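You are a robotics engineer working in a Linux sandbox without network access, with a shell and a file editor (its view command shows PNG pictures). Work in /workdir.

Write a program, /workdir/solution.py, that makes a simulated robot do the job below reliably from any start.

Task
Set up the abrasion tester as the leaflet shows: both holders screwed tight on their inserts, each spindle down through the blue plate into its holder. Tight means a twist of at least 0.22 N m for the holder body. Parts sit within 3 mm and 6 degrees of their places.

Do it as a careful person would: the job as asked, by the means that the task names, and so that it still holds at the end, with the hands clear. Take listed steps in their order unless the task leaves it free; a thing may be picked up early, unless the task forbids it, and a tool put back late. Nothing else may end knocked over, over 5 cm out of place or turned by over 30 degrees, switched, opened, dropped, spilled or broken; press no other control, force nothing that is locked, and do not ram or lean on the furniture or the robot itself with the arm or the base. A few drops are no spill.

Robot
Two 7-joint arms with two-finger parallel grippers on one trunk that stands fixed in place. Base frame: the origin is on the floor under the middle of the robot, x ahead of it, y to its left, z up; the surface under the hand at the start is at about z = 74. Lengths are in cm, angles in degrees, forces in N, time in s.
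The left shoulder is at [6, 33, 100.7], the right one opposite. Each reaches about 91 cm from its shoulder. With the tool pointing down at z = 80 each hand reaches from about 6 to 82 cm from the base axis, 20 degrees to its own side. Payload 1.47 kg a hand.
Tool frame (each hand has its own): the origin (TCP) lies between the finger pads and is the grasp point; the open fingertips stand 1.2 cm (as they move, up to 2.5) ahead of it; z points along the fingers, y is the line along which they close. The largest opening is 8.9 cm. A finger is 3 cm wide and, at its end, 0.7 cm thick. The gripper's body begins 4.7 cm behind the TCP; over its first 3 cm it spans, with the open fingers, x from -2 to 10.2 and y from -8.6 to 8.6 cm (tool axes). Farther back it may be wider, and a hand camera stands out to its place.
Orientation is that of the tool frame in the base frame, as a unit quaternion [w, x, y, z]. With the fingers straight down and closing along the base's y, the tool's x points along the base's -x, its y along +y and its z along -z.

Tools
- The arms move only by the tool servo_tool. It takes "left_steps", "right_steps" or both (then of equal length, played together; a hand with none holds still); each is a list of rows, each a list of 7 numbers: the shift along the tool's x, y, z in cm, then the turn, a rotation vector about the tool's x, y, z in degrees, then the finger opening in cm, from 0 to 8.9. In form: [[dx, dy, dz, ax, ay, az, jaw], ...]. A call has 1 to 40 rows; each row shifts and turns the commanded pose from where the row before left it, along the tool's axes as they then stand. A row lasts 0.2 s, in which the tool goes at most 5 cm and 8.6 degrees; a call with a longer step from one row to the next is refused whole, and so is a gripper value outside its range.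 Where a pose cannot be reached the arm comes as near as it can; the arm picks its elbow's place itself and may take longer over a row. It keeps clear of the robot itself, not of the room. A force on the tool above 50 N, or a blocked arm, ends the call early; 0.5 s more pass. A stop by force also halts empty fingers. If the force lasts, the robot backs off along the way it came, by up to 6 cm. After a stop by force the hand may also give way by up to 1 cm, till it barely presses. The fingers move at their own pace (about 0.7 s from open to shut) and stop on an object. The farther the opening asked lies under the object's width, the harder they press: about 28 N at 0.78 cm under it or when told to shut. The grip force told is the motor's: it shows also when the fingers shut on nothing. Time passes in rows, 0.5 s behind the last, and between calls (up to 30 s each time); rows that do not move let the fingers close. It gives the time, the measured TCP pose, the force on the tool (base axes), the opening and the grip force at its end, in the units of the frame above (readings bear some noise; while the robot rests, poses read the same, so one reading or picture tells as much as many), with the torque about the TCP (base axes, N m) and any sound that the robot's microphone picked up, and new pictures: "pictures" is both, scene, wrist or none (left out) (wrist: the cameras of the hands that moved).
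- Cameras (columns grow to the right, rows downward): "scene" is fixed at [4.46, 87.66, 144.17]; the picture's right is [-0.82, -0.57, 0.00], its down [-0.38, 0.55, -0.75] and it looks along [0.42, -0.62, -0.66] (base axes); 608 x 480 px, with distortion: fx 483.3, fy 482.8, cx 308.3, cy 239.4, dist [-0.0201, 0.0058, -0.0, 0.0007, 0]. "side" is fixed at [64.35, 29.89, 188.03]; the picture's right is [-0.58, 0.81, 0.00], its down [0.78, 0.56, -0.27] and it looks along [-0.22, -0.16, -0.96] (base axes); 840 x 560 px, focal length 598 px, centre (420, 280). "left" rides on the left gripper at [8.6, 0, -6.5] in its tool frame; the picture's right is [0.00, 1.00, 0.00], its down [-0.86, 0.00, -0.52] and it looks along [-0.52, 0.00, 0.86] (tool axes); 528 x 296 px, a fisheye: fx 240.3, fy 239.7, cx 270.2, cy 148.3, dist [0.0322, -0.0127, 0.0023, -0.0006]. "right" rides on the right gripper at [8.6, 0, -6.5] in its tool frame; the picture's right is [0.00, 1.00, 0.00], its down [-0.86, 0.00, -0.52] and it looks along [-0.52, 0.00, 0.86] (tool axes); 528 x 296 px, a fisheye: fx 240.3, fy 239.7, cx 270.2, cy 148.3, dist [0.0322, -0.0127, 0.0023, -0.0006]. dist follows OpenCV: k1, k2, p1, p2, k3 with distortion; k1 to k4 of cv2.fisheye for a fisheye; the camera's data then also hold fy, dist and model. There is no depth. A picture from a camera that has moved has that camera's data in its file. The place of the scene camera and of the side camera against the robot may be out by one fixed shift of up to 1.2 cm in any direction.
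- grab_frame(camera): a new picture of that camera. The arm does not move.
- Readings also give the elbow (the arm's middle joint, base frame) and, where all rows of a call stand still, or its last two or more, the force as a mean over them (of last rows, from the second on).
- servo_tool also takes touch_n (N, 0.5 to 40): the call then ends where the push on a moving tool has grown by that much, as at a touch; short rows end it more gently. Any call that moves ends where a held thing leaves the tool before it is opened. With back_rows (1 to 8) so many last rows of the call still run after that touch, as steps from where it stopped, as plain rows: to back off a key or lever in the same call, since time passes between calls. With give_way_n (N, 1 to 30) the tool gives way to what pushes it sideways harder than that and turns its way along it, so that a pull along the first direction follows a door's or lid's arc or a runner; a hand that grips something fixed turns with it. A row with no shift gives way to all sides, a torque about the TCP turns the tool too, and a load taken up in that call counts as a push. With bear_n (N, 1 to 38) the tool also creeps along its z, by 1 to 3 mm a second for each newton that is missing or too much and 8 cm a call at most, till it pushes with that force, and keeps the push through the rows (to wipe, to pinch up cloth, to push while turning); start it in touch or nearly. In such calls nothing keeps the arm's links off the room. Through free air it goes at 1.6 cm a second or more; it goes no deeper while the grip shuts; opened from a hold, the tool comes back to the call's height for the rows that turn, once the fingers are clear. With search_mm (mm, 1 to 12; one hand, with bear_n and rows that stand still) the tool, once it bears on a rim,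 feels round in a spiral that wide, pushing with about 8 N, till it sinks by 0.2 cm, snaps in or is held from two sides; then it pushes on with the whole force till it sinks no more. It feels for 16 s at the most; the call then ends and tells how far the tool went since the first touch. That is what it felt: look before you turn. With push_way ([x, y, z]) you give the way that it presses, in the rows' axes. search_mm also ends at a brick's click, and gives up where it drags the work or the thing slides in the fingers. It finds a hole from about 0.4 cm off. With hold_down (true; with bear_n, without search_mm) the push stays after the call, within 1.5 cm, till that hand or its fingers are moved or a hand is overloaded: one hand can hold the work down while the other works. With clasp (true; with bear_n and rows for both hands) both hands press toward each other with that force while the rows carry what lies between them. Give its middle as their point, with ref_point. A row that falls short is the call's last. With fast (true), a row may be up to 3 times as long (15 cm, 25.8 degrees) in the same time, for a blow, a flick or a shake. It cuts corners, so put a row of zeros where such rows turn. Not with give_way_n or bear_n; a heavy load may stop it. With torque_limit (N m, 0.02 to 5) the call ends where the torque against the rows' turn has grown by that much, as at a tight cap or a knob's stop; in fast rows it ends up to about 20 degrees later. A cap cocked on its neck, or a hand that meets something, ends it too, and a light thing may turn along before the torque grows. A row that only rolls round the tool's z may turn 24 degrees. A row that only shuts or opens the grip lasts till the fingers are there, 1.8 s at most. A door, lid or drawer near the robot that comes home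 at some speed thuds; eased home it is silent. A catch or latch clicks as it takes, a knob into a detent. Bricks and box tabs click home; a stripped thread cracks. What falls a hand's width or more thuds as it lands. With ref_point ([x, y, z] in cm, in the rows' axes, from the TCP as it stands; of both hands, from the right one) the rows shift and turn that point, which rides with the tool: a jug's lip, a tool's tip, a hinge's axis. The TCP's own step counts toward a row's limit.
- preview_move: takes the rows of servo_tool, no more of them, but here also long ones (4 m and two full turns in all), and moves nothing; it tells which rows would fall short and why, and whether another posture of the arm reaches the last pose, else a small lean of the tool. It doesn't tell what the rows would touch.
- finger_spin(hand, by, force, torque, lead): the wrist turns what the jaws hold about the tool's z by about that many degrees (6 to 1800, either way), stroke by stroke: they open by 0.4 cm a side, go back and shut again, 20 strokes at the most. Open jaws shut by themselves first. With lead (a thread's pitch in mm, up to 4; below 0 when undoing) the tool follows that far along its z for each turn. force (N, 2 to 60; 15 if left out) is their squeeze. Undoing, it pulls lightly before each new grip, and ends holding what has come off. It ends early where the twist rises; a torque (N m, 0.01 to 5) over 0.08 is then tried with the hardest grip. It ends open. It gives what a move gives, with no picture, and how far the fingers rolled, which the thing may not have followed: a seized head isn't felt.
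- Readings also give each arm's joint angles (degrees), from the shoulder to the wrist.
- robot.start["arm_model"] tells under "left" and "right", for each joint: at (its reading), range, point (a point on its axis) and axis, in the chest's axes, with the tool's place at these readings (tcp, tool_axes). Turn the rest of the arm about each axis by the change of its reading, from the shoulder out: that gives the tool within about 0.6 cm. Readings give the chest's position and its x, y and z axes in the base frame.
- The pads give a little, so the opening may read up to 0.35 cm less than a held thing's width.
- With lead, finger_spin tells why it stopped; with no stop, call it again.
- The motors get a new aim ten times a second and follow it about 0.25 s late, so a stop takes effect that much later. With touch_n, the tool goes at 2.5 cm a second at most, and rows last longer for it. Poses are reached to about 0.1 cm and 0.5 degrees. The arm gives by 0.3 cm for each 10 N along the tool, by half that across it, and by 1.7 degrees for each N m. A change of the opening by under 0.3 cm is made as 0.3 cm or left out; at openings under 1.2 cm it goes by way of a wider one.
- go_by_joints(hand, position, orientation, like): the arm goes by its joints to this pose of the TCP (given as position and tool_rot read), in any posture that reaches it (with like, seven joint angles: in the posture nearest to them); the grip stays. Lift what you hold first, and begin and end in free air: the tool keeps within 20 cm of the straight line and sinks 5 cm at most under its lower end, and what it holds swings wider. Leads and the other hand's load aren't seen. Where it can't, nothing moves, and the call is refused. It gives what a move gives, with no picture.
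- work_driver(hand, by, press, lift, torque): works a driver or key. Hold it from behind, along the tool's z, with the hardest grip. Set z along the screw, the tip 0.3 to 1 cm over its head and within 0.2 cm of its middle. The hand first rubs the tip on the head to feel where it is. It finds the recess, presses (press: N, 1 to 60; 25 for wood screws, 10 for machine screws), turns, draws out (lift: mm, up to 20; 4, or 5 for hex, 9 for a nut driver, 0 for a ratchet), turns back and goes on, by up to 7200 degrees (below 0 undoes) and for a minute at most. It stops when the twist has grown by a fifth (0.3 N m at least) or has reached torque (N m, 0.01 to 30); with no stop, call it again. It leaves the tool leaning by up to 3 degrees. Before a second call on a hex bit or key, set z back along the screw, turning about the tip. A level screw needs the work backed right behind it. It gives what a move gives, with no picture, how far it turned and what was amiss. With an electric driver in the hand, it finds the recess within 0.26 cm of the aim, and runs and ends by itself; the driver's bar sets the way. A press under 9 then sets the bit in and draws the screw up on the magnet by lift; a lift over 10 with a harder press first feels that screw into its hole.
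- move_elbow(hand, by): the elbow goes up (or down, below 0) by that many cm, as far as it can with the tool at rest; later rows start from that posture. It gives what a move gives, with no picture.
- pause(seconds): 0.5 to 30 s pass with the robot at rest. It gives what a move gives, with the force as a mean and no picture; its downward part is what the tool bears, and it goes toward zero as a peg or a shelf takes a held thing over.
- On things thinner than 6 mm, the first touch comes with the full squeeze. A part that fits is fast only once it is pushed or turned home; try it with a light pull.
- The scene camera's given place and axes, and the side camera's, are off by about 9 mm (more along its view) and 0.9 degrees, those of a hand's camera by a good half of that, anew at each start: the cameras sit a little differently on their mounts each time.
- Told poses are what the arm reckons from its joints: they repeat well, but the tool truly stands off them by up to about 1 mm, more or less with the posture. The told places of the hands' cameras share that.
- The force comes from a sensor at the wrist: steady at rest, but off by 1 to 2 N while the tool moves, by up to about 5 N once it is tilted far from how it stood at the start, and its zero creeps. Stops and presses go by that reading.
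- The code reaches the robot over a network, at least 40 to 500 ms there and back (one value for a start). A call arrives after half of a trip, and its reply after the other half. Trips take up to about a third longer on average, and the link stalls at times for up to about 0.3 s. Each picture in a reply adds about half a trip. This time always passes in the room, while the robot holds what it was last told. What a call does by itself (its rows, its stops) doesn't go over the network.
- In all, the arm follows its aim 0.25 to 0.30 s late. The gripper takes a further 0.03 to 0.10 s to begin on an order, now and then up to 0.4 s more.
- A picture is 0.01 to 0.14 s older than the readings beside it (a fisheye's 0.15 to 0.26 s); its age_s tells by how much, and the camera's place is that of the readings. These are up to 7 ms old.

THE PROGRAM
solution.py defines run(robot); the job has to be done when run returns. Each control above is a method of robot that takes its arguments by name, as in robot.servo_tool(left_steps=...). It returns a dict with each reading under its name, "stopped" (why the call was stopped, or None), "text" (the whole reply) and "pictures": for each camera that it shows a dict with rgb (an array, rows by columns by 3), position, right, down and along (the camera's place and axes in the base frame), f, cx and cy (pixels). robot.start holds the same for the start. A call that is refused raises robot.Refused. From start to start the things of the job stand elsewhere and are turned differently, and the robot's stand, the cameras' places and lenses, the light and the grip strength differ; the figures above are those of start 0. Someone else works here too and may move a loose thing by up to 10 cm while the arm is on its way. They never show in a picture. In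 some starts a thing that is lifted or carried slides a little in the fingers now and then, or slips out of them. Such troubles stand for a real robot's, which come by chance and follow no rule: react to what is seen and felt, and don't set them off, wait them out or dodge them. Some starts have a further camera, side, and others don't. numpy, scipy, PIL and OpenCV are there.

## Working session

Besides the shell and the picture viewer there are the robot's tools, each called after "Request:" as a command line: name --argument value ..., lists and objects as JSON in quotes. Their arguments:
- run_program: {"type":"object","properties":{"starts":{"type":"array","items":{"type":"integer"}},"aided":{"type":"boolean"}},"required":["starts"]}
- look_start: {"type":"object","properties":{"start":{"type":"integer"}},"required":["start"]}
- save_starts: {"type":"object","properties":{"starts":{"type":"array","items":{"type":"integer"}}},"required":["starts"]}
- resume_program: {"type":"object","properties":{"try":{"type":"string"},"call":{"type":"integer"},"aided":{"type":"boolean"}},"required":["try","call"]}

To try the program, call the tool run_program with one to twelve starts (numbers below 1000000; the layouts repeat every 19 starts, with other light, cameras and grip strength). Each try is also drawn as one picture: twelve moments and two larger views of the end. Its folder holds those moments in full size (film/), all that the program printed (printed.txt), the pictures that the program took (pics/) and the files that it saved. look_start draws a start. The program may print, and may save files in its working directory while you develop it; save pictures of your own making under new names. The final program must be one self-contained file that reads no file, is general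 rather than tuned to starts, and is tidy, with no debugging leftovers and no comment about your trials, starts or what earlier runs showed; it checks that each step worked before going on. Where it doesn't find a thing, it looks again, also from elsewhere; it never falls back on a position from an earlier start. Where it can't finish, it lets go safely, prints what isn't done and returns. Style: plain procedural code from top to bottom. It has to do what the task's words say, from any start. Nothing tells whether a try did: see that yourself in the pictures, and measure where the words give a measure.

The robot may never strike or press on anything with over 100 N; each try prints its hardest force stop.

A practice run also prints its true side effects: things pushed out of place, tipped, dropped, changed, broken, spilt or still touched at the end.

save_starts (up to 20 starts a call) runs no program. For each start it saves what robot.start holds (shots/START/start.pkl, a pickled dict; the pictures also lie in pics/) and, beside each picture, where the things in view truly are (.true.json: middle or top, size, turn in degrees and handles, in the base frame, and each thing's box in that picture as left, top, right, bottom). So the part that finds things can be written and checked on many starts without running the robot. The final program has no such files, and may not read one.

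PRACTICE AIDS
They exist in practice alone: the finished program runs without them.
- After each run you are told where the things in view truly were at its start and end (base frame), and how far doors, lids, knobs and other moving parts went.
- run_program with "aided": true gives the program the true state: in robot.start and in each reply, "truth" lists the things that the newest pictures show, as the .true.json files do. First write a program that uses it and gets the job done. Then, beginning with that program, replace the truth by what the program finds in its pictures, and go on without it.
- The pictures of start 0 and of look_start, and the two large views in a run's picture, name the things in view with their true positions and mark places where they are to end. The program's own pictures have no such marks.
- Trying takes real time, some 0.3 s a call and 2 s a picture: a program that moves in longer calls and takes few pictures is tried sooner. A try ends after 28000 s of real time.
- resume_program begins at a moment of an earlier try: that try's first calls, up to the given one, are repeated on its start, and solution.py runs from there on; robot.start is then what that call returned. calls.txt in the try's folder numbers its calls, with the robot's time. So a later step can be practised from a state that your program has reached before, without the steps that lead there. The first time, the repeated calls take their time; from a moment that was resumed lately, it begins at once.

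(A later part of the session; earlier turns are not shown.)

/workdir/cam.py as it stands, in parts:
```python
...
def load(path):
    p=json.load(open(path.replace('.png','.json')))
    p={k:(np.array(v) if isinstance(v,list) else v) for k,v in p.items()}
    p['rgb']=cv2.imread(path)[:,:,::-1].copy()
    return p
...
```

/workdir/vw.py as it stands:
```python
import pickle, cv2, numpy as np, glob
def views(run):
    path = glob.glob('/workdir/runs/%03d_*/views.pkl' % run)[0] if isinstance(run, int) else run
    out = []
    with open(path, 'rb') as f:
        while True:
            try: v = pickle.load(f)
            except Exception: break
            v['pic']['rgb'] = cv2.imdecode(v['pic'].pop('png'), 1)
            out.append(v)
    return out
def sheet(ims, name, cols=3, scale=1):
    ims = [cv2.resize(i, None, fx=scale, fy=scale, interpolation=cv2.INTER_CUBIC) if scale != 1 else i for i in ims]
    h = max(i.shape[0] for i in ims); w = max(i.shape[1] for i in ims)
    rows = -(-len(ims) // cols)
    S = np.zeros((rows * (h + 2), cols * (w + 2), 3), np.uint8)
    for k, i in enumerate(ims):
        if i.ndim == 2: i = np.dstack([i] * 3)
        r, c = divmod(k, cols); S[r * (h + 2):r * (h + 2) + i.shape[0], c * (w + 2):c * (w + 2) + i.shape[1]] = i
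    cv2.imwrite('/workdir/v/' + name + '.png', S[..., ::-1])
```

```bash
cd /workdir && cat vision.py survey.py
```

```text
# ---------------------------------------------------------------- cameras

def camera_of(view, correction=None):
    """Place and axes of a hand camera, corrected for how it sits on its mount."""
    correction = state["correction"][view["hand"]] if correction is None else correction
    axes = np.array([view["right"], view["down"], view["along"]])
    return view["position"] + correction[:3] @ axes, Rotation.from_rotvec(correction[3:], degrees=True).as_matrix() @ axes


def project(view, points, correction=None):
    place, axes = camera_of(view, correction)
    x, y, z = np.moveaxis((points - place) @ axes.T, -1, 0)
    aside = np.hypot(x, y) + 1e-9
    angle = np.minimum(np.arctan2(aside, z), 1.5)
    scale = angle * np.polyval([*view["dist"][::-1], 1], angle ** 2) / aside
    return np.stack([view["cx"] + view["f"] * scale * x, view["cy"] + view["fy"] * scale * y], -1)


def sample(image, pixels):
    flat = pixels.reshape(-1, pixels.shape[-2], 2).astype(np.float32)
    return cv2.remap(image, flat, None, cv2.INTER_LINEAR).reshape(pixels.shape[:-1] + image.shape[2:])


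def look(hand):
    view = {key: np.array(value) if isinstance(value, list) else value
            for key, value in state["robot"].grab_frame(camera=hand)["pictures"][hand].items()}
    view.update(hand=hand, tool=tool_pose(hand), gap=float(reading(hand, "finger_gap")))
    view["clear"] = clear_pixels(view)
    if hand in state["bench tint"]:
        view["colours"] = colours(view)
    return view


def clear_pixels(view):
    """1 where the picture shows the room, 0 on the fingers and outside the lens's circle."""
    height, width = view["rgb"].shape[:2]
    clear = np.zeros((height, width), np.float32)
    cv2.circle(clear, (round(view["cx"]), round(view["cy"])), round(1.03 * view["f"]), 1, -1)
    position, rotation = view["tool"]
    for side in (1, -1):
        pixels = project(view, rotation.apply(finger_points(view["gap"], side)) + position)
        cv2.fillConvexPoly(clear, cv2.convexHull(pixels.round().astype(np.int32)), 0)
    margin = 9 if state["correction"][view["hand"]].any() else 41
    return cv2.erode(clear, np.ones((margin, margin)))


def ramp(value, zero, one):
    return np.clip((value - zero) / (one - zero), 0, 1)


def tints(view):
    """Red and blue against green, and brightness, as logarithms."""
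    red, green, blue = cv2.split(np.log(cv2.GaussianBlur(view["rgb"].astype(np.float32), (0, 0), 0.7) + 8))
    return np.dstack([red - green, blue - green, green])


def bench_tint(views):
    pixels = np.vstack([tints(view).reshape(-1, 3) for view in views])
    pixels = pixels[(pixels[:, 1] < 0.25) & (pixels[:, 2] > 4.2)]
    return np.median(pixels[pixels[:, 0] < np.percentile(pixels[:, 0], 20) + 0.1], axis=0)


def colours(view):
    """How much each pixel is of each colour, judged against the bench's teal in the same camera."""
    warm, blue, light = cv2.split(tints(view) - state["bench tint"][view["hand"]])
    teal = ramp(np.hypot(warm, blue), 0.24, 0.08)
    grey = ramp(warm, 0.08, 0.24) * ramp(warm, 0.7, 0.55) * ramp(abs(blue), 0.42, 0.3)
    dark = grey * ramp(light, -0.3, -0.55)
    shiny = (1 - teal) * ramp(light, -0.55, -0.3)
    detail = abs(cv2.GaussianBlur(light, (0, 0), 0.7) - cv2.GaussianBlur(light, (0, 0), 2.5))
    maps = dict(teal=teal, other=1 - teal, grey=grey, dark=dark, shiny=shiny, dull=1 - shiny,
                white=grey * ramp(light, -0.3, 0), cloth=grey * ramp(blue, -0.12, -0.2),
                red=ramp(warm, 0.6, 0.95) * ramp(blue, -0.45, -0.25), brass=ramp(blue, -0.25, -0.5),
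                blue=ramp(blue, 0.2, 0.4) * ramp(warm, 0.3, 0.15),
                busy=ramp(cv2.GaussianBlur(detail, (0, 0), 1.5), 0.012, 0.05))
    return {name: (255 * share).astype(np.uint8) for name, share in maps.items()}


# ---------------------------------------------------------------- finding things by their colours

def patch(colour, height, outer, inner=0.0, x=0.0, y=0.0, half_x=0.0, half_y=0.0):
    """A level area of one colour: all points between two distances from a rectangle."""
    return colour, height, outer, inner, x, y, half_x, half_y


LOOKS = {
    "base": [patch("white", 3.4, 0.1, half_x=15, half_y=8.5), patch("teal", 0, 3.5, 1.5, half_x=15.8, half_y=9.3)]
    + [patch("cloth", 4.8, 4.5, x=x, y=y) for x, y in DISCS] + [patch("red", 9.0, 1.5, x=x, y=y) for x, y in CRANKS],
    "leaflet": [patch("white", 1.5, 0.1, x=1.8, half_x=1.2, half_y=20.5), patch("teal", 0, 0.1, x=-1.5, half_x=1.2, half_y=21)]
    + [patch("white", 1.5, 1, x=1.8, y=y) for y in (-20, 20)] + [patch("teal", 0, 1, x=1, y=y) for y in (-22.3, 22.3)],
    "stand": [patch("dark", 0.6, 0.1, half_x=10.8, half_y=2.4), patch("teal", 0, 1.5, 0.4, half_x=11.2, half_y=2.8)]
    + [patch("busy", 9, 0.8, x=x) for x in SOCKETS],
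    "plate": [patch("blue", 0.4, 0.1, y=0.8, half_x=9.8, half_y=5.4), patch("teal", 0, 0.5, y=7.6, half_x=12)]
    + [patch("brass", 2.2, 1.1, x=x, y=-2.9) for x in (-7.8, 7.8)] + [patch("blue", 0.4, 1.3, x=x, y=5) for x in (-11.3, 11.3)],
    "ring": [patch("other", 1.2, 6.0, 5.3), patch("teal", 0, 4.4), patch("teal", 0, 7.5, 6.8)],
    "weight": [patch("red", 2.7, 2.4, 1.9), patch("red", 2.7, 1.9, 0.8), patch("teal", 0, 4.6, 3.8)],
    "cup": [patch("red", 0.5, 1.5), patch("grey", 1.4, 2.4, 2.1)],
    "body": [patch("brass", 1.2, 2.1, 1.2), patch("brass", 3.0, 1.0), patch("teal", 0, 4, 3.2)],
    "insert": [patch("white", 0.4, 1.8), patch("teal", 0, 3.0, 2.3)],
    "ball": [patch("shiny", 1.2, 0.5), patch("shiny", 1.2, 0.8), patch("teal", 0, 6, 3)]
    + [patch("dull", 1.2, 0.4, x=x, y=y) for x in (-1.15, 1.15) for y in (-1.15, 1.15)],
}


def seen_from_above(views, ground, height, names):
    """Maps of these colours at one height; steep and near views count most."""
    totals, weights = dict.fromkeys(names, 0), 1e-4
    points = ground + [0, 0, height]
    for view in views:
        pixels = project(view, points)
        away = camera_of(view)[0] - points
        distance = np.sqrt(np.einsum("...i,...i", away, away))
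        weight = sample(view["clear"], pixels) * np.maximum(away[..., 2] / distance, 0) ** 5 * (30 / distance) ** 2
        totals = {name: total + weight * sample(view["colours"][name], pixels) for name, total in totals.items()}
        weights = weights + weight
    return {name: (total / weights / 255).astype(np.float32) for name, total in totals.items()}


def match(views, looks, centre, half_size, step, yaws=(0,)):
    """How well each place around the centre has these looks, and at which yaw."""
    margin = max(outer + np.hypot(abs(x) + hx, abs(y) + hy) for _, _, outer, _, x, y, hx, hy in looks)
    border, *halves = [round(half / step) for half in (margin, *np.add(half_size, margin))]
    ground = grid(*[step * np.arange(-n, n + 1) for n in halves], [0]).reshape(2 * halves[0] + 1, -1, 3) + centre
    window = grid(*[step * np.arange(-border, border + 1)] * 2, [0])
    maps = {height: seen_from_above(views, ground, height, {look[0] for look in looks if look[1] == height})
            for height in {look[1] for look in looks}}
    scores = np.ones((len(yaws), *ground.shape[:2]), np.float32)
    for score, yaw in zip(scores, yaws):
        own = about_z(-yaw).apply(window)[:, :2]
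        for colour, height, outer, inner, x, y, half_x, half_y in looks:
            distance = np.linalg.norm(np.maximum(abs(own - [x, y]) - [half_x, half_y], 0), axis=1)
            kernel = ramp(distance - outer, step / 2, -step / 2) * (ramp(distance - inner, -step / 2, step / 2) if inner else 1)
            kernel = (kernel / kernel.sum()).reshape(2 * border + 1, -1)
            score *= np.maximum(cv2.filter2D(maps[height][colour], -1, kernel), 0.01) ** (1 / len(looks))
    inside = (slice(border, -border),) * 2
    return ground[inside].reshape(-1, 3), scores.max(0)[inside].ravel(), np.array(yaws, float)[scores.argmax(0)[inside]].ravel()


def find_on_bench(views, kind, count, known, least=0.7, centre=(60, 17), half_size=(44, 68)):
    """The best places for that kind of thing that lie clear of the things already known."""
    step, yaws = (0.6, np.arange(0, 360, 3)) if kind in ("base", "leaflet", "stand", "plate") else (0.25, [0])
    places, scores, yaws = match(views, LOOKS[kind], [*centre, BENCH], half_size, step, yaws)
    taken = [b for thing in known for b in blocks_of(thing)[thing["kind"] == "stand":]]
    found = []
    while len(found) < count and scores.max() > least:
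        best = scores.argmax()
        thing = dict(kind=kind, at=places[best].copy(), yaw=yaws[best], score=scores[best])
        scores[np.linalg.norm(places - places[best], axis=1) < 1.6 * PARTS.get(kind, PARTS["ring"])["radius"]] = 0
        if not taken or clearances(places[best][None], np.array(taken)).min() > 0.6:
            found.append(thing)
    for thing, stand in itertools.product(found, [t for t in known if t["kind"] == "stand"]):
        if clearances(thing["at"][None], np.array(blocks_of(stand))).min() <= 0:
            thing["at"][2] += STAND_TOP
    return found


# ---------------------------------------------------------------- measuring things by their edges

def circle(radius, height, x=0.0, y=0.0, middle=0.0, span=360.0):
    """Points along an arc, each with a second point a little farther on."""
    count = int(np.clip(radius * 14, 8, 56) * span / 360) + 1
    angles = np.radians(middle + span * ((np.arange(count) + 0.5) / count - 0.5))[:, None] + [0, 0.01]
    return np.stack([x + radius * np.cos(angles), y + radius * np.sin(angles), np.full_like(angles, height)], -1)


def line(start, end, count):
    steps = (np.arange(count)[:, None, None] + [[0.5], [0.51]]) / count
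    return np.array(start) + steps * np.subtract(end, start)


def drum(eye, radius, bottom, top, x=0.0, y=0.0):
    """The outline of an upright cylinder: the far half of its top and the near half of its bottom."""
    toward = np.degrees(np.arctan2(eye[1] - y, eye[0] - x))
    return np.vstack([circle(radius, top, x, y, toward + 180, 170), circle(radius, bottom, x, y, toward, 170)])


def edges_of(kind, eye):
    """The edges that a thing shows to an eye, both in the thing's own frame."""
    if kind == "base":
        sides = [line([-14, y, 3.17], [14, y, 3.17], 24) for y in (-9.3, 9.3) if eye[1] / y < 0.8]
        ends = [line([x, -8, 3.17], [x, 8, 3.17], 14) for x in (-15.8, 15.8) if eye[0] / x < 0.9]
        return np.vstack(sides + ends + [circle(4.95, 4.8, x, y) for x, y in DISCS]
                         + [drum(eye, 1.27, 7.3, 8.4, x, y) for x, y in BALL_CUPS]
                         + [drum(eye, 1.47, 8.3, 9.15, x, y) for x, y in CRANKS]
                         + [circle(0.3, 3.5, x, y) for x in (-14.8, 14.8) for y in (-8.3, 8.3)])


def edges_in(view, thing):
    return edges_of(thing["kind"], about_z(-thing["yaw"]).apply(camera_of(view)[0] - thing["at"]))


def pixels_and_normals(view, edges, correction=None):
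    pixels = project(view, edges, correction)
    along = pixels[..., 1, :] - pixels[..., 0, :]
    along /= np.linalg.norm(along, axis=-1, keepdims=True) + 1e-9
    return pixels[..., 0, :], along[..., ::-1] * [-1, 1]


def nearest_edges(view, edges, reach, correction):
    """For each point of the model, the strongest step in colour across it within reach (pixels)."""
    pixels, normals = pixels_and_normals(view, edges, correction)
    across = np.arange(-reach - 2, reach + 2.01, 0.25)
    lanes = pixels[:, None] + across[:, None] * normals[:, None]
    profile = sum(sample(view["rgb"].astype(np.float32), lanes + k * normals[:, None, ::-1] * [1, -1]) for k in (-1, 0, 1)) / 3
    steps = 4 * np.linalg.norm(gaussian_filter1d(profile, 2.5, axis=1, order=1), axis=2)
    best = 8 + np.argmax((steps * np.exp(-0.35 * (across / reach) ** 2))[:, 8:-8], axis=1)
    before, peak, after = (steps[np.arange(len(best)), best + k] for k in (-1, 0, 1))
    found = (peak >= np.maximum(before, after)) & (peak > 3) & (sample(view["clear"], pixels) > 0.9)
    offsets = across[best] + 0.125 * (before - after) / np.minimum(before - 2 * peak + after, -1e-6)
    return pixels + offsets[:, None] * normals, normals, found


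def fit_edges(views, model, start, spread, reaches):
    """Adjusts the values until model(values, view), edges and a camera correction, lies on the pictures' edges.

    Returns the values and the share of the visible edge points that lie within a pixel of an edge."""
    values = np.array(start, float)
    for reach in reaches:
        targets = [nearest_edges(view, edges, reach, correction) for view in views for edges, correction in [model(values, view)]]

        def misses(trial):
            return np.concatenate([np.sum((project(view, edges[:, 0], correction) - pixels) * normals, axis=1)[found]
                                   for view, (pixels, normals, found) in zip(views, targets)
                                   for edges, correction in [model(trial, view)]] + [0.3 * (trial - start) / spread])

        result = least_squares(misses, values, loss="cauchy", f_scale=max(0.5, reach / 4), max_nfev=12)
        values = result.x
    visible = sum(np.sum(sample(view["clear"], project(view, edges[:, 0], correction)) > 0.9)
                  for view in views for edges, correction in [model(values, view)])
    return values, np.sum(abs(result.fun[:-len(values)]) < 1) / max(visible, 20)


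def calibrate(views, base):
    """Finds the base's exact place together with how each camera sits on its mount."""
    shapes = {id(view): edges_in(view, base) for view in views}

    def model(values, view):
        edges = shapes[id(view)] @ about_z(values[2]).as_matrix().T + [*values[:2], BENCH]
        return edges, values[3:9] if view["hand"] == "left" else values[9:]

    start = np.r_[base["at"][:2], base["yaw"], state["correction"]["left"], state["correction"]["right"]]
    values, share = fit_edges(views, model, start, 1.0, (16, 12, 8, 5, 4, 3))
    base.update(at=np.r_[values[:2], BENCH], yaw=values[2])
    state["correction"] = dict(left=values[3:9], right=values[9:])
    return share


# ---------------------------------------------------------------- surveying the bench

def camera_over(hand, point, yaw, lean, distance):
    """The TCP's place when the camera looks at the point from that far."""
    picture = state["robot"].start["pictures"][hand]
    w, x, y, z = state["robot"].start[hand + "_tool_rot"]
    into_tool = Rotation.from_quat([x, y, z, w]).inv()
    seen = np.array(picture["position"]) + distance * np.array(picture["along"]) - state["robot"].start[hand + "_position"]
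    return point - attitude(yaw, lean).apply(into_tool.apply(seen))


def sweep(shift=0.0):
    """Pictures of the whole bench from straight above."""
    views = []
    for hand, spots in (("right", [(40, -28), (72, -28), (70, 2), (40, 2)]), ("left", [(40, 28), (72, 28), (70, 60), (40, 60)])):
        take_turn(hand)
        state["jaw"][hand] = 8.9
        for x, y in spots:
            travel(hand, camera_over(hand, [x - shift, y + shift, BENCH], 0, 31, 40), 0, 31, exact=False)
            views.append(look(hand))
        if hand not in state["bench tint"]:
            state["bench tint"][hand] = bench_tint(views[-4:])
    for view in views:
        view["colours"] = colours(view)
    return views


def views_of_base(hand, base):
    take_turn(hand)
    middle = placed_at(base, [0, 0, 6])
    views = []
    for turn, lean, distance in ((0, 31, 24), (0, 0, 24), (75, 10, 24), (140, 0, 30), (140, -12, 25), (-75, 10, 24), (-140, 0, 24)):
        yaw = bearing(hand, middle) + turn
        position = camera_over(hand, middle, yaw, lean, distance)
        position[2] = max(position[2], BENCH + 16)
        while stretch(hand, position, attitude(yaw, lean)) > 61:
            position -= about_z(bearing(hand, position)).apply([1, 0, 0])
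        travel(hand, position, yaw, lean, exact=False)
        views.append(look(hand))
    return views


def take_stock(views):
    """Lists all that stands on the bench; returns the kinds of which something is missing."""
    known = [t for t in state["things"] if t["kind"] == "base" or t.get("set") or t in state["held"].values()]
    missing = []
    for kind, count in COUNTS.items():
        count -= sum(t["kind"] == kind for t in known)
        if kind == "spindle":
            found = [dict(kind=kind, at=placed_at(stand, [x, 0, STAND_TOP]), yaw=0.0) for stand in known
                     if stand["kind"] == "stand" for x in SOCKETS if x not in state["emptied"]]
        else:
            found = find_on_bench(views, kind, count, known) if count else []
        known += found
        missing += [kind] * (count - len(found))
    state["things"] = known
    return missing


def survey():
    views = sweep()
    base = state["base"] = find_on_bench(views, "base", 1, [], 0.45)[0]
    state["things"] = [base]
    for kind in ("leaflet", "stand"):
        state["things"] += find_on_bench(views, kind, 1, state["things"])
    share = calibrate(views + views_of_base("left", base) + views_of_base("right", base), base)
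    for view in views:
        view["clear"] = clear_pixels(view)
    note("calibrated", share, state["correction"], base)
    note("missing", take_stock(views))
```

```bash
cd /workdir && for s in 38 39 50 44 51 53; do echo "=== $s"; tail -n 12 runs/025_start$s/out.txt | cut -c1-220; tail -n 4 runs/025_start$s/calls.txt | cut -c1-250; done
```

```text
=== 38
131 calibrated 0.6467476489028213 {'left': array([ 0.54, -0.15, -0.35, -0.  , -0.31, -0.01]), 'right': array([-0.08,  0.12, -0.99, -0.16,  0.36, -0.23])} {'kind': 'base', 'at': array([54.62, 18.59, 74.  ]), 'yaw': 184.16
131 missing []
131 plan ring [43. 41. 74.] [46.7 20.  77.4] {'cost': 0.0, 'hand': 'left', 'lean': 0, 'in_tool': array([0. , 5.6, 3.3]), 'take_yaw': 20, 'leave_yaw': 350}
174 close ring [0.1 0.  0. ] 0
183 held ring [ 0.06 -0.09 -0.03] tilt 0 gap 0.92 21.7
184 lifted ring [ 0.08 -0.16  0.29] tilt 4 gap 0.92 22.1
187 TROUBLE the left arm did not get to [41. 46. 91.]
78 182.9 s grab_frame
79 184.5 s servo_tool
80 184.7 s grab_frame
81 187.1 s servo_tool
=== 39
187 close ring [-0.1   0.05  0.  ] 0
204 held ring [-0.05 -0.07  0.  ] tilt 0 gap 0.91 27.6
206 lifted ring [-0.02 -0.1   0.36] tilt 4 gap 0.91 27.7
216 high ring [ 0.   -0.16  0.4 ] tilt 5 gap 0.91 28.0
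221 held ring [-0.02 -0.1   0.41] tilt 5 gap 0.91 27.7
227 touch [-0.02 -0.01  0.23] [-0.2 -0.6 -1.6]
240 placed ring [-0.   -0.01  0.  ] 0
240 plan ring [49.8 45.2 74. ] [52.2 28.8 77.4] {'cost': 0.0, 'hand': 'left', 'lean': 0, 'in_tool': array([0. , 5.6, 3.3]), 'take_yaw': 20, 'leave_yaw': 0}
248 close ring [-0.05  0.05  0.  ] 0
257 held ring [ 0.05 -0.11  0.1 ] tilt 0 gap 0.91 27.7
259 lifted ring [ 0.06 -0.16  0.76] tilt 7 gap 0.97 27.7
262 TROUBLE the left arm did not get to [48. 51. 91.]
115 257.4 s grab_frame
116 259.4 s servo_tool
117 259.8 s grab_frame
118 262.5 s servo_tool
=== 50
145 calibrated 0.6755926251097454 {'left': array([-0.02, -0.28, -0.55,  0.2 ,  0.05, -0.13]), 'right': array([ 0.07,  0.59,  0.63, -0.03,  0.3 ,  0.36])} {'kind': 'base', 'at': array([58.02, 27.02, 74.  ]), 'yaw': 269.90
145 missing []
145 plan ring [54.  55.5 74. ] [56.  19.2 77.4] {'cost': 0.0, 'hand': 'left', 'lean': 0, 'in_tool': array([ 0. , -5.6,  3.3]), 'take_yaw': 20, 'leave_yaw': 340}
186 close ring [0. 0. 0.] 0
193 held ring [ 0.01  0.1  -0.  ] tilt 0 gap 0.92 20.3
195 lifted ring [-0.02  0.08  0.49] tilt 6 gap 0.96 19.9
197 TROUBLE the left arm did not get to [56. 50. 91.]
77 193.2 s grab_frame
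78 194.8 s servo_tool
79 195.0 s grab_frame
80 196.9 s servo_tool
=== 44
164 close ring [-0.15  0.05  0.  ] 0
173 held ring [ 0.06 -0.08  0.04] tilt 0 gap 0.92 28.3
175 lifted ring [ 0.07 -0.1   0.42] tilt 4 gap 0.92 27.9
184 high ring [-0.03 -0.17  0.53] tilt 6 gap 0.92 28.1
187 held ring [ 0.04 -0.09  0.62] tilt 6 gap 0.92 27.8
193 touch [0.04 0.   0.04] [ 0.3  0.3 -1.6]
204 placed ring [-0.02  0.09  0.  ] 0
204 plan ring [36.2 51.  74. ] [43.7 15.1 77.4] {'cost': 0.0, 'hand': 'left', 'lean': 0, 'in_tool': array([ 0. , -5.6,  3.3]), 'take_yaw': 30, 'leave_yaw': 330}
210 close ring [ 0.05 -0.1   0.  ] 0
217 held ring [-0.05  0.11 -0.01] tilt 0 gap 0.92 28.0
219 lifted ring [-0.02  0.11  0.35] tilt 4 gap 0.92 27.9
222 TROUBLE the left arm did not get to [41. 10. 91.]
117 218.9 s servo_tool
118 219.0 s grab_frame
119 221.1 s servo_tool
120 222.5 s servo_tool
=== 51
190 lifted ring [0.12 0.14 0.32] tilt 4 gap 0.92 28.1
201 high ring [0.06 0.19 0.47] tilt 5 gap 0.96 28.2
206 held ring [0.1  0.18 0.51] tilt 6 gap 0.96 27.7
212 touch [ 0.03 -0.08  0.11] [ 0.9  0.3 -1.9]
222 placed ring [ 0.04 -0.08  0.  ] 0
222 plan ring [39.2 74.2 74. ] [37.1 27.5 77.4] {'cost': 0.1, 'hand': 'left', 'lean': 0, 'in_tool': array([ 0. , -5.6,  3.3]), 'take_yaw': 50, 'leave_yaw': 30}
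231 close ring [0.35 0.05 0.  ] 0
245 held ring [ 0.09  0.15 -0.06] tilt 0 gap 0.92 27.9
247 lifted ring [0.04 0.16 0.14] tilt 2 gap 0.92 27.8
256 high ring [0.01 0.24 0.62] tilt 7 gap 0.92 28.0
260 held ring [0.06 0.29 0.98] tilt 8 gap 0.88 28.0
261 TROUBLE the left arm did not get to [40. 23. 85.]
129 258.6 s servo_tool
130 259.7 s servo_tool
131 259.9 s grab_frame
132 261.1 s servo_tool
=== 53
704 turned [48.63 23.54 84.08] [-0.81 -0.33 47.27] [-0.02 -0.05  0.17]
704 watch turned [(' cup', [48.6, 23.5, 79.5], -93.0)] 
726 push 15 [48.52 23.54 84.05] [ 1.1  0.2 44.7] [-0.16  0.03  0.04]
728 verify -0.039999999999999994 stopped in row 3 (left hand): the torque grew by the amount asked; the commanded pose is now the measured one [-0.6  1.1  1.2]
728 watch verified [(' cup', [48.5, 23.6, 79.5], -94.0)] 
756 MOVED screwed pressing insert [48.7, 23.4, 80.0] [48.4, 23.5, 80.0] 0
756 MOVED screwed specimen cup [48.7, 23.5, 79.5] [48.4, 23.5, 79.5] 0
756 plan body [ 37. -12.  74.] [32.8 23.1 79.9] {'cost': 0.0, 'hand': 'right', 'lean': 0, 'in_tool': array([ 0. , -0. ,  4.4]), 'take_yaw': 30, 'leave_yaw': 60}
767 close body [0. 0. 0.] 0
774 held body [-0.04 -0.02  0.16] tilt 0 gap 2.05 26.4
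775 lifted body [-0.02  0.03  0.11] tilt 0 gap 2.05 25.8
777 TROUBLE the right arm did not get to [ 37. -12.  91.]
475 773.9 s grab_frame
476 775.4 s servo_tool
477 775.5 s grab_frame
478 776.9 s servo_tool
```

```bash
cd /workdir && ls runs/025_start38 runs/025_start38/film | head -50; head -c 1500 runs/025_start38/calls.txt; echo; cat runs/025_start38/printed.txt | tail -20; du -sh runs; df -h /workdir | tail -1
```

```text
runs/025_start38:
calls.txt
film
film.png
out.txt
pics
printed.txt
solution.py
views.pkl

runs/025_start38/film:
00_0s.png
01_14s.png
02_27s.png
03_32s.png
04_60s.png
05_73s.png
06_91s.png
07_103s.png
08_116s.png
09_127s.png
10_171s.png
11_187s.png
1 1.1 s servo_tool
2 8.3 s servo_tool
3 14.2 s servo_tool
4 14.3 s grab_frame
5 16.9 s servo_tool
6 17.1 s grab_frame
7 19.7 s servo_tool
8 19.9 s grab_frame
9 22.5 s servo_tool
10 22.6 s grab_frame
11 27.2 s servo_tool
12 28.3 s servo_tool
13 29.4 s servo_tool
14 32.1 s servo_tool
15 32.3 s grab_frame
16 34.9 s servo_tool
17 35.1 s grab_frame
18 37.9 s servo_tool
19 38.1 s grab_frame
20 40.7 s servo_tool
21 40.9 s grab_frame
22 59.7 s servo_tool
23 61.8 s servo_tool
24 61.9 s grab_frame
25 64.1 s servo_tool
26 64.2 s grab_frame
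27 65.5 s servo_tool
28 68.6 s servo_tool
29 68.8 s grab_frame
30 70.4 s servo_tool
31 73.1 s servo_tool
32 73.3 s grab_frame
33 74.7 s servo_tool
34 76.2 s servo_tool
35 76.4 s grab_frame
36 77.7 s servo_tool
37 84.4 s servo_tool
38 84.5 s grab_frame
39 87.4 s servo_tool
40 88.5 s servo_tool
41 88.6 s grab_frame
42 90.7 s servo_tool
43 97.2 s servo_tool
44 102.5 s servo_tool
45 104.4 s servo_tool
46 104.6 s grab_frame
47 106.7 s servo_tool
48 106.8 s grab_frame
49 108.0 s servo_tool
50 111.2 s servo_tool
51 111.3 s grab_frame
52 113.0 s servo_tool
53 115.7 s servo_tool
54 115.8 s grab_frame
55 117.3 s servo_tool
56 118.8 s servo_tool
57 119.0 s grab_frame
58 120.2 s servo_tool
59 126.9 s servo_tool
60 127.0 s grab_frame
61 129.9 s servo_tool
62 131.0 s servo_tool
63 131.2 s grab_frame
64 161.4 s servo_tool
65 166.4 s servo_tool
66 168.5 s servo_tool
67 170.8 s servo_tool
68 171.9 s servo_tool
69 173.1 s servo_tool
70 174.2 s servo_tool
71 174.3 s gra
Traceback (most recent call last):
  File "solution.py", line 872, in run
    do_step(*step)
    ~~~~~~~^^^^^^^
  File "solution.py", line 851, in do_step
    place(thing, grip, goal)
    ~~~~~^^^^^^^^^^^^^^^^^^^
  File "solution.py", line 717, in place
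    travel(hand, goal["at"] - rotation.apply(grip["in_tool"]) + above + [0, 0, 5], yaw, lean, load_points(kind, grip), pace=3.0)
    ~~~~~~^^^^^^^^^^^^^^^^^^^^^^^^^^^^^^^^^^^^^^^^^^^^^^^^^^^^^^^^^^^^^^^^^^^^^^^^^^^^^^^^^^^^^^^^^^^^^^^^^^^^^^^^^^^^^^^^^^^^^^
  File "solution.py", line 251, in travel
    move(hand, [*here[:2], height], pace=2.0)
    ~~~~^^^^^^^^^^^^^^^^^^^^^^^^^^^^^^^^^^^^^
  File "solution.py", line 156, in move
    raise Trouble(f"the {hand} arm did not get to {position.round()}")
<run_path>.Trouble: the left arm did not get to [41. 46. 91.]
1.3G	runs
/dev/vda        252G  2.8G   79G   4% /
```

View /workdir/runs/025_start38/film/11_187s.png

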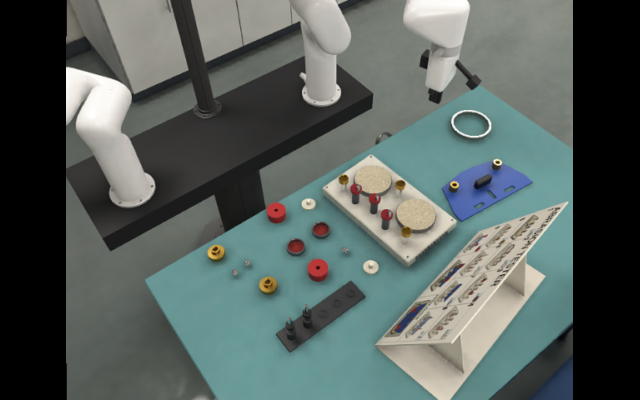

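```bash
cd /workdir && for s in 45 48 56; do tail -n 3 runs/025_start$s/calls.txt; done; grep -n -E "^[0-9]+ (21[0-9])\." runs/025_start45/calls.txt;  grep -n -E "^[0-9]+ (40[0-9]|39[5-9]|46[0-9]|54[0-9])\." runs/025_start47/calls.txt; cp solution.py sol_aided_025.py; cat > solution.py <<'E'
def run(robot):
    print(robot.start["text"][:1500])
E
```

```text
192 347.0 s grab_frame
193 349.1 s servo_tool
194 352.3 s servo_tool
210 427.0 s servo_tool
211 428.6 s servo_tool
212 430.2 s servo_tool
54 110.3 s servo_tool
55 110.3 s grab_frame
56 112.5 s servo_tool
106:106 210.8 s servo_tool
107:107 212.5 s servo_tool
108:108 214.1 s servo_tool
109:109 215.9 s servo_tool
110:110 218.6 s servo_tool
111:111 219.9 s servo_tool
238:238 397.3 s servo_tool
239:239 404.5 s servo_tool
240:240 405.7 s servo_tool
241:241 407.0 s servo_tool
262:262 460.8 s servo_tool
263:263 466.1 s servo_tool
264:264 467.2 s servo_tool
299:299 540.9 s servo_tool
300:300 542.6 s servo_tool
301:301 544.3 s servo_tool
302:302 546.0 s servo_tool
303:303 549.0 s servo_tool
```

Request:
resume_program --try "025_start56" --call 56

```text
start 56: the program ran to its end; ended at 112 s after 0 calls; force stops 0; side effects: none; picture: runs/026_start56/film.png
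truly, at the start (base frame, cm): abrasion tester base middle [46.3, 27.9, 79.4], turned 87.0 degrees; guide plate middle [63.8, 66.0, 75.6], turned -6.0 degrees; steel ball middle [72.6, -2.3, 74.9], turned 170.0 degrees; steel ball middle [60.9, 25.7, 74.9], turned 112.0 degrees; steel ball middle [43.1, -5.2, 74.9], turned 152.0 degrees; clamp ring middle [35.0, 56.1, 74.7], turned 36.0 degrees; specimen cup middle [37.3, 6.6, 74.7], turned 26.0 degrees; pressing insert middle [30.7, 22.2, 74.9], turned -25.0 degrees; spindle middle [56.0, -11.7, 79.4], turned -92.0 degrees; loading weight middle [35.8, -4.7, 75.3], turned 73.0 degrees; clamp ring middle [38.2, 75.0, 74.7], turned -124.0 degrees; specimen cup middle [47.1, 5.8, 74.7], turned 86.0 degrees; pressing insert middle [63.8, -17.9, 74.9], turned -135.0 degrees; spindle middle [55.9, -16.3, 79.4], turned -92.0 degrees; loading weight middle [47.8, -14.0, 75.3], turned -53.0 degrees; holder body middle [29.9, -19.0, 75.6], turned 8.0 degrees
truly, at the end (base frame, cm): abrasion tester base middle [46.3, 27.9, 79.4], turned 87.0 degrees; guide plate middle [63.8, 66.0, 75.6], turned -6.0 degrees; steel ball middle [72.6, -2.3, 74.9], turned 170.0 degrees; steel ball middle [60.9, 25.7, 74.9], turned 112.0 degrees; steel ball middle [43.1, -5.2, 74.9], turned 152.0 degrees; clamp ring middle [35.0, 56.1, 74.7], turned 36.0 degrees; specimen cup middle [37.3, 6.6, 74.7], turned 26.0 degrees; pressing insert middle [30.7, 22.2, 74.9], turned -25.0 degrees; spindle middle [56.0, -11.7, 79.4], turned -92.0 degrees; loading weight middle [35.8, -4.7, 75.3], turned 73.0 degrees; clamp ring middle [38.2, 75.0, 74.7], turned -124.0 degrees; specimen cup middle [47.1, 5.8, 74.7], turned 86.0 degrees; pressing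 insert middle [63.8, -17.9, 74.9], turned -135.0 degrees; spindle middle [55.9, -16.3, 79.4], turned -92.0 degrees; loading weight middle [47.8, -14.0, 75.3], turned -53.0 degrees; holder body middle [29.9, -19.0, 75.6], turned 8.0 degrees
time: 112.5
left_position: [29.99, 62.95, 102.71]
left_tool_rot: [0.0, 0.9, 0.435, -0.003]
left_wrist_force: [0.0, -0.3, 0.1]
left_torque: [0.05, -0.01, 0.0]
left_finger_gap: 8.87
left_grasp_force: 0.1
left_joint angles: [46.5, 48.9, -121.6, 122.2, 39.7, 89.3, -35.8]
left_elbow: [23.2, 21.4, 122.01]
right_position: [38.86, 23.58, 99.34]
right_tool_rot: [0.051, -0.142, 0.989, 0.009]
right_wrist_force: [-0.1, -0.7, -0.2]
right_torque: [0.1, 0.0, 0.01]
right_finger_gap: 8.87
right_grasp_force: 0.1
right_joint angles: [25.2, 55.1, 74.9, 62.6, -58.0, 91.8, -112.1]
right_elbow: [26.29, -17.8, 116.32]
right hand out of reach, approached as far as the arm can: row 2 (row 2: the arm would meet the other arm; short by 2.4 cm and 6.0 degrees)
right joints allow a turn about the tool's z of: [0.0, -60.0]
chest position: [0.02, 0.02, 100.73]
chest axes: [[1.0, 0.0, 0.0], [0.0, 1.0, 0.0], [0.0, 0.0, 1.0]]
```

Request:
resume_program --try "025_start45" --call 109

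```text
start 45: the program ran to its end; ended at 216 s after 0 calls; force stops 0; side effects: none; picture: runs/027_start45/film.png
truly, at the start (base frame, cm): abrasion tester base middle [49.1, 12.0, 79.4], turned 175.0 degrees; guide plate middle [67.1, 49.2, 75.6], turned 160.0 degrees; steel ball middle [39.1, -6.2, 74.9], turned -117.0 degrees; steel ball middle [38.6, -11.4, 74.9], turned 83.0 degrees; steel ball middle [34.5, -18.7, 74.9], turned 108.0 degrees; clamp ring middle [43.5, 35.5, 74.7], turned -4.0 degrees; specimen cup middle [48.6, -19.7, 74.7], turned 39.0 degrees; pressing insert middle [49.2, -38.5, 74.9], turned -98.0 degrees; spindle middle [63.9, -16.9, 79.4], turned -98.0 degrees; loading weight middle [81.9, -18.6, 75.3], turned 139.0 degrees; clamp ring middle [38.9, 56.6, 74.7], turned -91.0 degrees; specimen cup middle [54.1, -5.3, 74.7], turned 137.0 degrees; pressing insert middle [35.6, -35.1, 74.9], turned 173.0 degrees; spindle middle [63.3, -21.5, 79.4], turned -98.0 degrees; loading weight middle [49.7, -28.5, 75.3], turned -117.0 degrees; holder body middle [36.4, -25.3, 75.6], turned 77.0 degrees
truly, at the end (base frame, cm): abrasion tester base middle [49.1, 12.0, 79.4], turned 175.0 degrees; guide plate middle [67.1, 49.2, 75.6], turned 160.0 degrees; steel ball middle [39.1, -6.2, 74.9], turned -117.0 degrees; steel ball middle [38.6, -11.4, 74.9], turned 83.0 degrees; steel ball middle [34.5, -18.7, 74.9], turned 108.0 degrees; clamp ring middle [41.5, 14.8, 78.1], turned -34.0 degrees; specimen cup middle [48.6, -19.7, 74.7], turned 39.0 degrees; pressing insert middle [49.2, -38.5, 74.9], turned -98.0 degrees; spindle middle [63.9, -16.9, 79.4], turned -98.0 degrees; loading weight middle [81.9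, -18.6, 75.3], turned 139.0 degrees; clamp ring middle [43.8, 63.9, 74.7], turned -88.0 degrees; specimen cup middle [54.1, -5.3, 74.7], turned 137.0 degrees; pressing insert middle [35.6, -35.1, 74.9], turned 173.0 degrees; spindle middle [63.3, -21.5, 79.4], turned -98.0 degrees; loading weight middle [49.7, -28.5, 75.3], turned -117.0 degrees; holder body middle [36.4, -25.3, 75.6], turned 77.0 degrees
time: 215.9
left_position: [35.39, 60.91, 85.33]
left_tool_rot: [-0.003, 0.94, 0.341, -0.001]
left_wrist_force: [0.2, 0.3, -0.1]
left_torque: [-0.03, 0.03, -0.01]
left_finger_gap: 2.48
left_grasp_force: 0.1
left_joint angles: [-136.5, 25.9, 94.6, 138.0, -35.1, 50.0, 22.8]
left_elbow: [0.59, 45.32, 127.21]
right_position: [30.19, -63.03, 102.5]
right_tool_rot: [-0.001, 0.902, -0.431, 0.002]
right_wrist_force: [-0.5, 0.1, -0.1]
right_torque: [-0.02, -0.06, 0.02]
right_finger_gap: 8.88
right_grasp_force: 0.1
right_joint angles: [48.1, -71.7, -56.2, 119.8, -55.8, 107.3, 50.1]
right_elbow: [-8.7, -55.91, 112.72]
left joints allow a turn about the tool's z of: [220.0, -170.0]
chest position: [-0.01, 0.02, 100.71]
chest axes: [[1.0, 0.0, 0.0], [0.0, 1.0, 0.0], [0.0, 0.0, 1.0]]
```

Request:
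resume_program --try "025_start45" --call 194

```text
start 45: the program ran to its end; ended at 352 s after 0 calls; force stops 0; side effects: abr cup0 is still touched; picture: runs/028_start45/film.png
truly, at the start (base frame, cm): abrasion tester base middle [49.1, 12.0, 79.4], turned 175.0 degrees; guide plate middle [67.1, 49.2, 75.6], turned 160.0 degrees; steel ball middle [39.1, -6.2, 74.9], turned -117.0 degrees; steel ball middle [38.6, -11.4, 74.9], turned 83.0 degrees; steel ball middle [34.5, -18.7, 74.9], turned 108.0 degrees; clamp ring middle [43.5, 35.5, 74.7], turned -4.0 degrees; specimen cup middle [48.6, -19.7, 74.7], turned 39.0 degrees; pressing insert middle [49.2, -38.5, 74.9], turned -98.0 degrees; spindle middle [63.9, -16.9, 79.4], turned -98.0 degrees; loading weight middle [81.9, -18.6, 75.3], turned 139.0 degrees; clamp ring middle [38.9, 56.6, 74.7], turned -91.0 degrees; specimen cup middle [54.1, -5.3, 74.7], turned 137.0 degrees; pressing insert middle [35.6, -35.1, 74.9], turned 173.0 degrees; spindle middle [63.3, -21.5, 79.4], turned -98.0 degrees; loading weight middle [49.7, -28.5, 75.3], turned -117.0 degrees; holder body middle [36.4, -25.3, 75.6], turned 77.0 degrees
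truly, at the end (base frame, cm): abrasion tester base middle [49.1, 12.0, 79.4], turned 175.0 degrees; guide plate middle [67.1, 49.2, 75.6], turned 160.0 degrees; steel ball middle [39.1, -6.2, 74.9], turned -117.0 degrees; steel ball middle [38.6, -11.4, 74.9], turned 83.0 degrees; steel ball middle [34.5, -18.7, 74.9], turned 108.0 degrees; clamp ring middle [41.5, 14.8, 78.1], turned -34.0 degrees; specimen cup middle [42.3, 11.7, 87.4], turned 66.0 degrees; pressing insert middle [49.2, -38.5, 74.9], turned -98.0 degrees; spindle middle [63.9, -16.9, 79.4], turned -98.0 degrees; loading weight middle [81.9, -18.6, 75.3], turned 139.0 degrees; clamp ring middle [57.1, 13.3, 78.1], turned -158.0 degrees; specimen cup middle [54.1, -5.3, 74.7], turned 137.0 degrees; pressing insert middle [35.6, -35.1, 74.9], turned 173.0 degrees; spindle middle [63.3, -21.5, 79.4], turned -98.0 degrees; loading weight middle [49.7, -28.5, 75.3], turned -117.0 degrees; holder body middle [36.4, -25.3, 75.6], turned 77.0 degrees
time: 352.3
left_position: [30.1, 63.07, 102.77]
left_tool_rot: [-0.001, 0.902, 0.433, 0.0]
left_wrist_force: [0.6, 0.4, 0.3]
left_torque: [-0.07, 0.1, 0.0]
left_finger_gap: 8.0
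left_grasp_force: 0.1
left_joint angles: [-89.7, -22.0, 32.8, 124.9, 12.0, 74.1, -10.9]
left_elbow: [8.79, 26.12, 129.51]
right_position: [42.25, 11.66, 89.3]
right_tool_rot: [0.0, 0.916, 0.401, 0.002]
right_wrist_force: [-0.1, 0.4, -1.0]
right_torque: [-0.06, -0.02, 0.01]
right_finger_gap: 4.8
right_grasp_force: 21.9
right_joint angles: [175.3, -68.2, -89.8, 92.9, -68.4, 89.0, 40.8]
right_elbow: [33.5, -30.01, 111.62]
right hand out of reach, approached as far as the arm can: row 12 (row 12: joint 1 at its end (1 is at the shoulder); short by 2.9 cm and 2.0 degrees)
right joints allow a turn about the tool's z of: [130.0, -210.0]
chest position: [-0.01, 0.02, 100.71]
chest axes: [[1.0, 0.0, 0.0], [0.0, 1.0, 0.0], [0.0, 0.0, 1.0]]
```

Request:
resume_program --try "025_start48" --call 212

```text
start 48: the program ran to its end; ended at 430 s after 0 calls; force stops 0; side effects: none; picture: runs/029_start48/film.png
truly, at the start (base frame, cm): abrasion tester base middle [53.0, 17.0, 79.4], turned -90.0 degrees; guide plate middle [72.5, 58.5, 75.6], turned -157.0 degrees; steel ball middle [70.0, -4.3, 75.5], turned -98.0 degrees; steel ball middle [78.0, -23.8, 74.9], turned -131.0 degrees; steel ball middle [57.3, -25.4, 74.9], turned -166.0 degrees; clamp ring middle [44.4, 44.8, 74.7], turned -148.0 degrees; specimen cup middle [68.4, 21.1, 74.7], turned -43.0 degrees; pressing insert middle [38.5, 3.0, 74.9], turned 9.0 degrees; spindle middle [68.4, -14.0, 79.4], turned -89.0 degrees; loading weight middle [37.7, 15.5, 75.3], turned -71.0 degrees; clamp ring middle [46.2, 63.8, 74.7], turned -4.0 degrees; specimen cup middle [65.5, -31.6, 74.7], turned 170.0 degrees; pressing insert middle [57.9, -8.6, 74.9], turned 130.0 degrees; spindle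 middle [68.4, -18.6, 79.4], turned -89.0 degrees; loading weight middle [55.5, -31.0, 75.3], turned -179.0 degrees; holder body middle [47.4, -29.5, 75.6], turned -46.0 degrees
truly, at the end (base frame, cm): abrasion tester base middle [53.0, 17.0, 79.4], turned -90.0 degrees; guide plate middle [72.5, 58.5, 75.6], turned -157.0 degrees; steel ball middle [70.0, -4.3, 75.5], turned -98.0 degrees; steel ball middle [78.0, -23.8, 74.9], turned -131.0 degrees; steel ball middle [57.3, -25.4, 74.9], turned -166.0 degrees; clamp ring middle [51.0, 9.1, 78.1], turned 173.0 degrees; specimen cup middle [68.4, 21.1, 74.7], turned -43.0 degrees; pressing insert middle [38.5, 3.0, 74.9], turned 9.0 degrees; spindle middle [68.4, -14.0, 79.4], turned -89.0 degrees; loading weight middle [37.7, 15.5, 75.3], turned -71.0 degrees; clamp ring middle [51.1, 24.8, 78.1], turned -41.0 degrees; specimen cup middle [51.1, 9.2, 79.5], turned 140.0 degrees; pressing insert middle [57.9, -8.6, 74.9], turned 130.0 degrees; spindle middle [68.4, -18.6, 79.4], turned -89.0 degrees; loading weight middle [55.5, -31.0, 75.3], turned -179.0 degrees; holder body middle [47.4, -29.5, 75.6], turned -46.0 degrees
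time: 430.2
left_position: [30.08, 63.03, 102.73]
left_tool_rot: [0.0, 0.902, 0.432, 0.001]
left_wrist_force: [0.0, -0.3, -0.6]
left_torque: [0.03, 0.02, 0.01]
left_finger_gap: 7.96
left_grasp_force: 0.0
left_joint angles: [-125.8, -40.9, 56.3, 123.3, 33.3, 83.6, -30.2]
left_elbow: [19.51, 21.81, 124.81]
right_position: [51.3, 8.95, 86.95]
right_tool_rot: [-0.003, 0.965, -0.263, -0.001]
right_wrist_force: [0.2, 0.6, 0.6]
right_torque: [-0.1, 0.04, -0.01]
right_finger_gap: 8.86
right_grasp_force: 0.0
right_joint angles: [175.1, -72.8, -92.3, 81.8, -72.6, 89.9, 107.1]
right_elbow: [34.39, -30.2, 109.19]
right hand out of reach, approached as far as the arm can: row 1 (row 1: joint 1 at its end (1 is at the shoulder); short by 0.8 cm and 0.0 degrees)
right joints allow a turn about the tool's z of: [60.0, -280.0]
chest position: [0.01, -0.01, 100.69]
chest axes: [[1.0, 0.0, 0.0], [0.0, 1.0, 0.0], [0.0, 0.0, 1.0]]
```

```bash
cd /workdir && cat kin.py && python - <<'E'
import pickle, numpy as np
np.set_printoptions(precision=2, suppress=True, linewidth=200)
s = pickle.load(open('shots/0/start.pkl','rb'))
for k,v in s['arm_model']['right'].items(): print(k, np.array(v).tolist())
E
```

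```text
import numpy as np,pickle
from lib0 import *
from scipy.optimize import least_squares
st=pickle.load(open('/workdir/shots/8/start.pkl','rb'))
def fk(m,q):
    R=np.eye(3);t=np.zeros(3);P=[]
    for i in range(7):
        a=np.array(m['axis'][i]);p=np.array(m['point'][i]);P.append(R@p+t)
        Ri=Rot.from_rotvec(a*(q[i]-m['at'][i]),degrees=True).as_matrix()
        t=t+R@(p-Ri@p);R=R@Ri
    return R@m['tcp']+t+[0,0,100.7],R@np.array(m['tool_axes']).T,np.array(P)+[0,0,100.7]
def ik(h,p,R,q0=None):
    m=st['arm_model'][h];lo,hi=np.array(m['range']).T;best=None
    for j7 in ((-100,0,100) if q0 is None else (None,)):
        s=np.array(m['at']) if q0 is None else np.array(q0,float)
        if j7 is not None:s[6]=j7
        def f(q):
            a,b,P=fk(m,q);return np.r_[a-p,Rot.from_matrix(b@R.as_matrix().T).as_rotvec(degrees=True)*.5,.002*(P[3][2]-135),.05*((q-(lo+hi)/2)/((hi-lo)/2))**4]
        r=least_squares(f,s,bounds=(lo,hi))
        if best is None or r.cost<best.cost:best=r
    return best.x,np.linalg.norm(best.fun[:6]),fk(m,best.x)[2][3]
if __name__=='__main__':
  for P in ([38,4,97],[45,4,100],[50,8,100],[45,10,100]):
    for y,pt in ((-270,60),(-270,75),(-270,90),(-250,75)):
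        q,e,el=ik('right',np.array(P),rot(y,pt));print(P,y,pt,q.round(),e.round(2),el.round())
    for y in (240,270,300):
        q,e,el=ik('left',np.array(P)+[0,0,5],rot(y));print('  L',y,q.round(),e.round(2),el.round())
at [83.01, -21.66, -50.61, 120.92, -17.27, 73.93, -140.61]
range [[-175.0, 175.0], [-116.0, 118.0], [-175.0, 175.0], [-3.0, 181.0], [-175.0, 175.0], [-95.0, 178.0], [-175.0, 175.0]]
point [[6.0, -33.0, 0.0], [6.0, -33.0, 0.0], [4.68, -43.73, 27.23], [9.09, -41.15, 28.46], [37.57, -20.74, 26.1], [37.57, -20.74, 26.1], [43.44, -15.92, 16.4]]
axis [[0.0, 0.0, 1.0], [-0.9926, 0.1216, 0.0], [-0.0449, -0.3663, 0.9294], [-0.5426, 0.7901, 0.2852], [0.7426, 0.6099, -0.2767], [-0.6347, 0.7728, -0.0001], [0.0001, 0.0, -1.0]]
slides [False, False, False, False, False, False, False]
tcp [43.44, -15.92, 1.42]
tool_axes [[-1.0, 0.0, -0.0001], [0.0, 1.0, 0.0], [0.0001, 0.0, -1.0]]
```

```bash
cd /workdir && python - <<'E'
from dev import *
np.set_printoptions(precision=0, suppress=True, linewidth=200)
for s in (48,):
    for v in views('/workdir/runs/025_start%d/views.pkl' % s):
        if v['hand']=='right':
            x,y,z = Rotation.from_quat(v['quat']).as_matrix().T
            print(s, '%4.0f'%v['time'], v['tag'], v['pos'], 'yaw %.0f'%np.degrees(np.arctan2(y[0], -y[1])), v['joints'])
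E
```

```text
48   15 survey [ 36. -28. 104.] yaw -0 [  2. -64.  10. 161.   5.  51.   6.]
48   18 survey [ 68. -28. 104.] yaw 0 [ -7.   7.  12. 108.  -7.  34.  10.]
48   22 survey [ 66.   2. 104.] yaw 0 [ 22.  26.  16.  82. -32.  51.  51.]
48   25 survey [ 36.   2. 104.] yaw 0 [ 32. -17.  26. 129. -23.  52.  69.]
48  112 survey [50. 14. 94.] yaw 47 [ 53.  18.  -6. 112.   4.  20.  -3.]
48  115 survey [51. 15. 94.] yaw 47 [50. 39. -6. 66.  4. 75. -2.]
48  120 survey [51. 17. 95.] yaw 122 [ 38.  41.  12.  64.   2.  74. -76.]
48  125 survey [46. 16. 99.] yaw -173 [  39.   34.   18.   67.  -11.   80. -131.]
48  129 survey [46. 16. 94.] yaw -173 [  41.   27.   17.   89.  -20.   58. -122.]
48  137 survey [53. 15. 95.] yaw -28 [ 61.  42. -20.  63.   4.  74.  73.]
48  142 survey [53. 13. 94.] yaw -93 [ 62.  43. -30.  64.  20.  77. 128.]
48  266 survey [ 36. -28. 104.] yaw 0 [ 56. -72. -26. 157. -48.  71.  50.]
48  270 survey [ 68. -28. 104.] yaw 0 [116. -29. -99. 105. -48.  46.  35.]
48  273 survey [ 66.   2. 104.] yaw -0 [ 174.  -40. -118.   78.  -62.   66.   63.]
48  276 survey [ 36.   2. 104.] yaw -0 [120. -26. -49. 126. -53.  69.  91.]
48  389 close [ 65. -31.  84.] yaw 0 [130. -85. -83.  90. -85.  97.  40.]
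48  391 near [ 65. -32.  79.] yaw 0 [129. -89. -87.  91. -89.  93.  40.]
48  398 held [ 66. -32.  77.] yaw 0 [129. -90. -89.  91. -90.  91.  40.]
48  401 lifted [ 65. -32.  79.] yaw 0 [129. -88. -88.  91. -89.  92.  40.]
48  412 high [51.  9. 87.] yaw -30 [175. -74. -90.  82. -74.  92. 107.]
48  419 held [51.  9. 82.] yaw -30 [175. -77. -94.  84. -76.  87. 108.]
```

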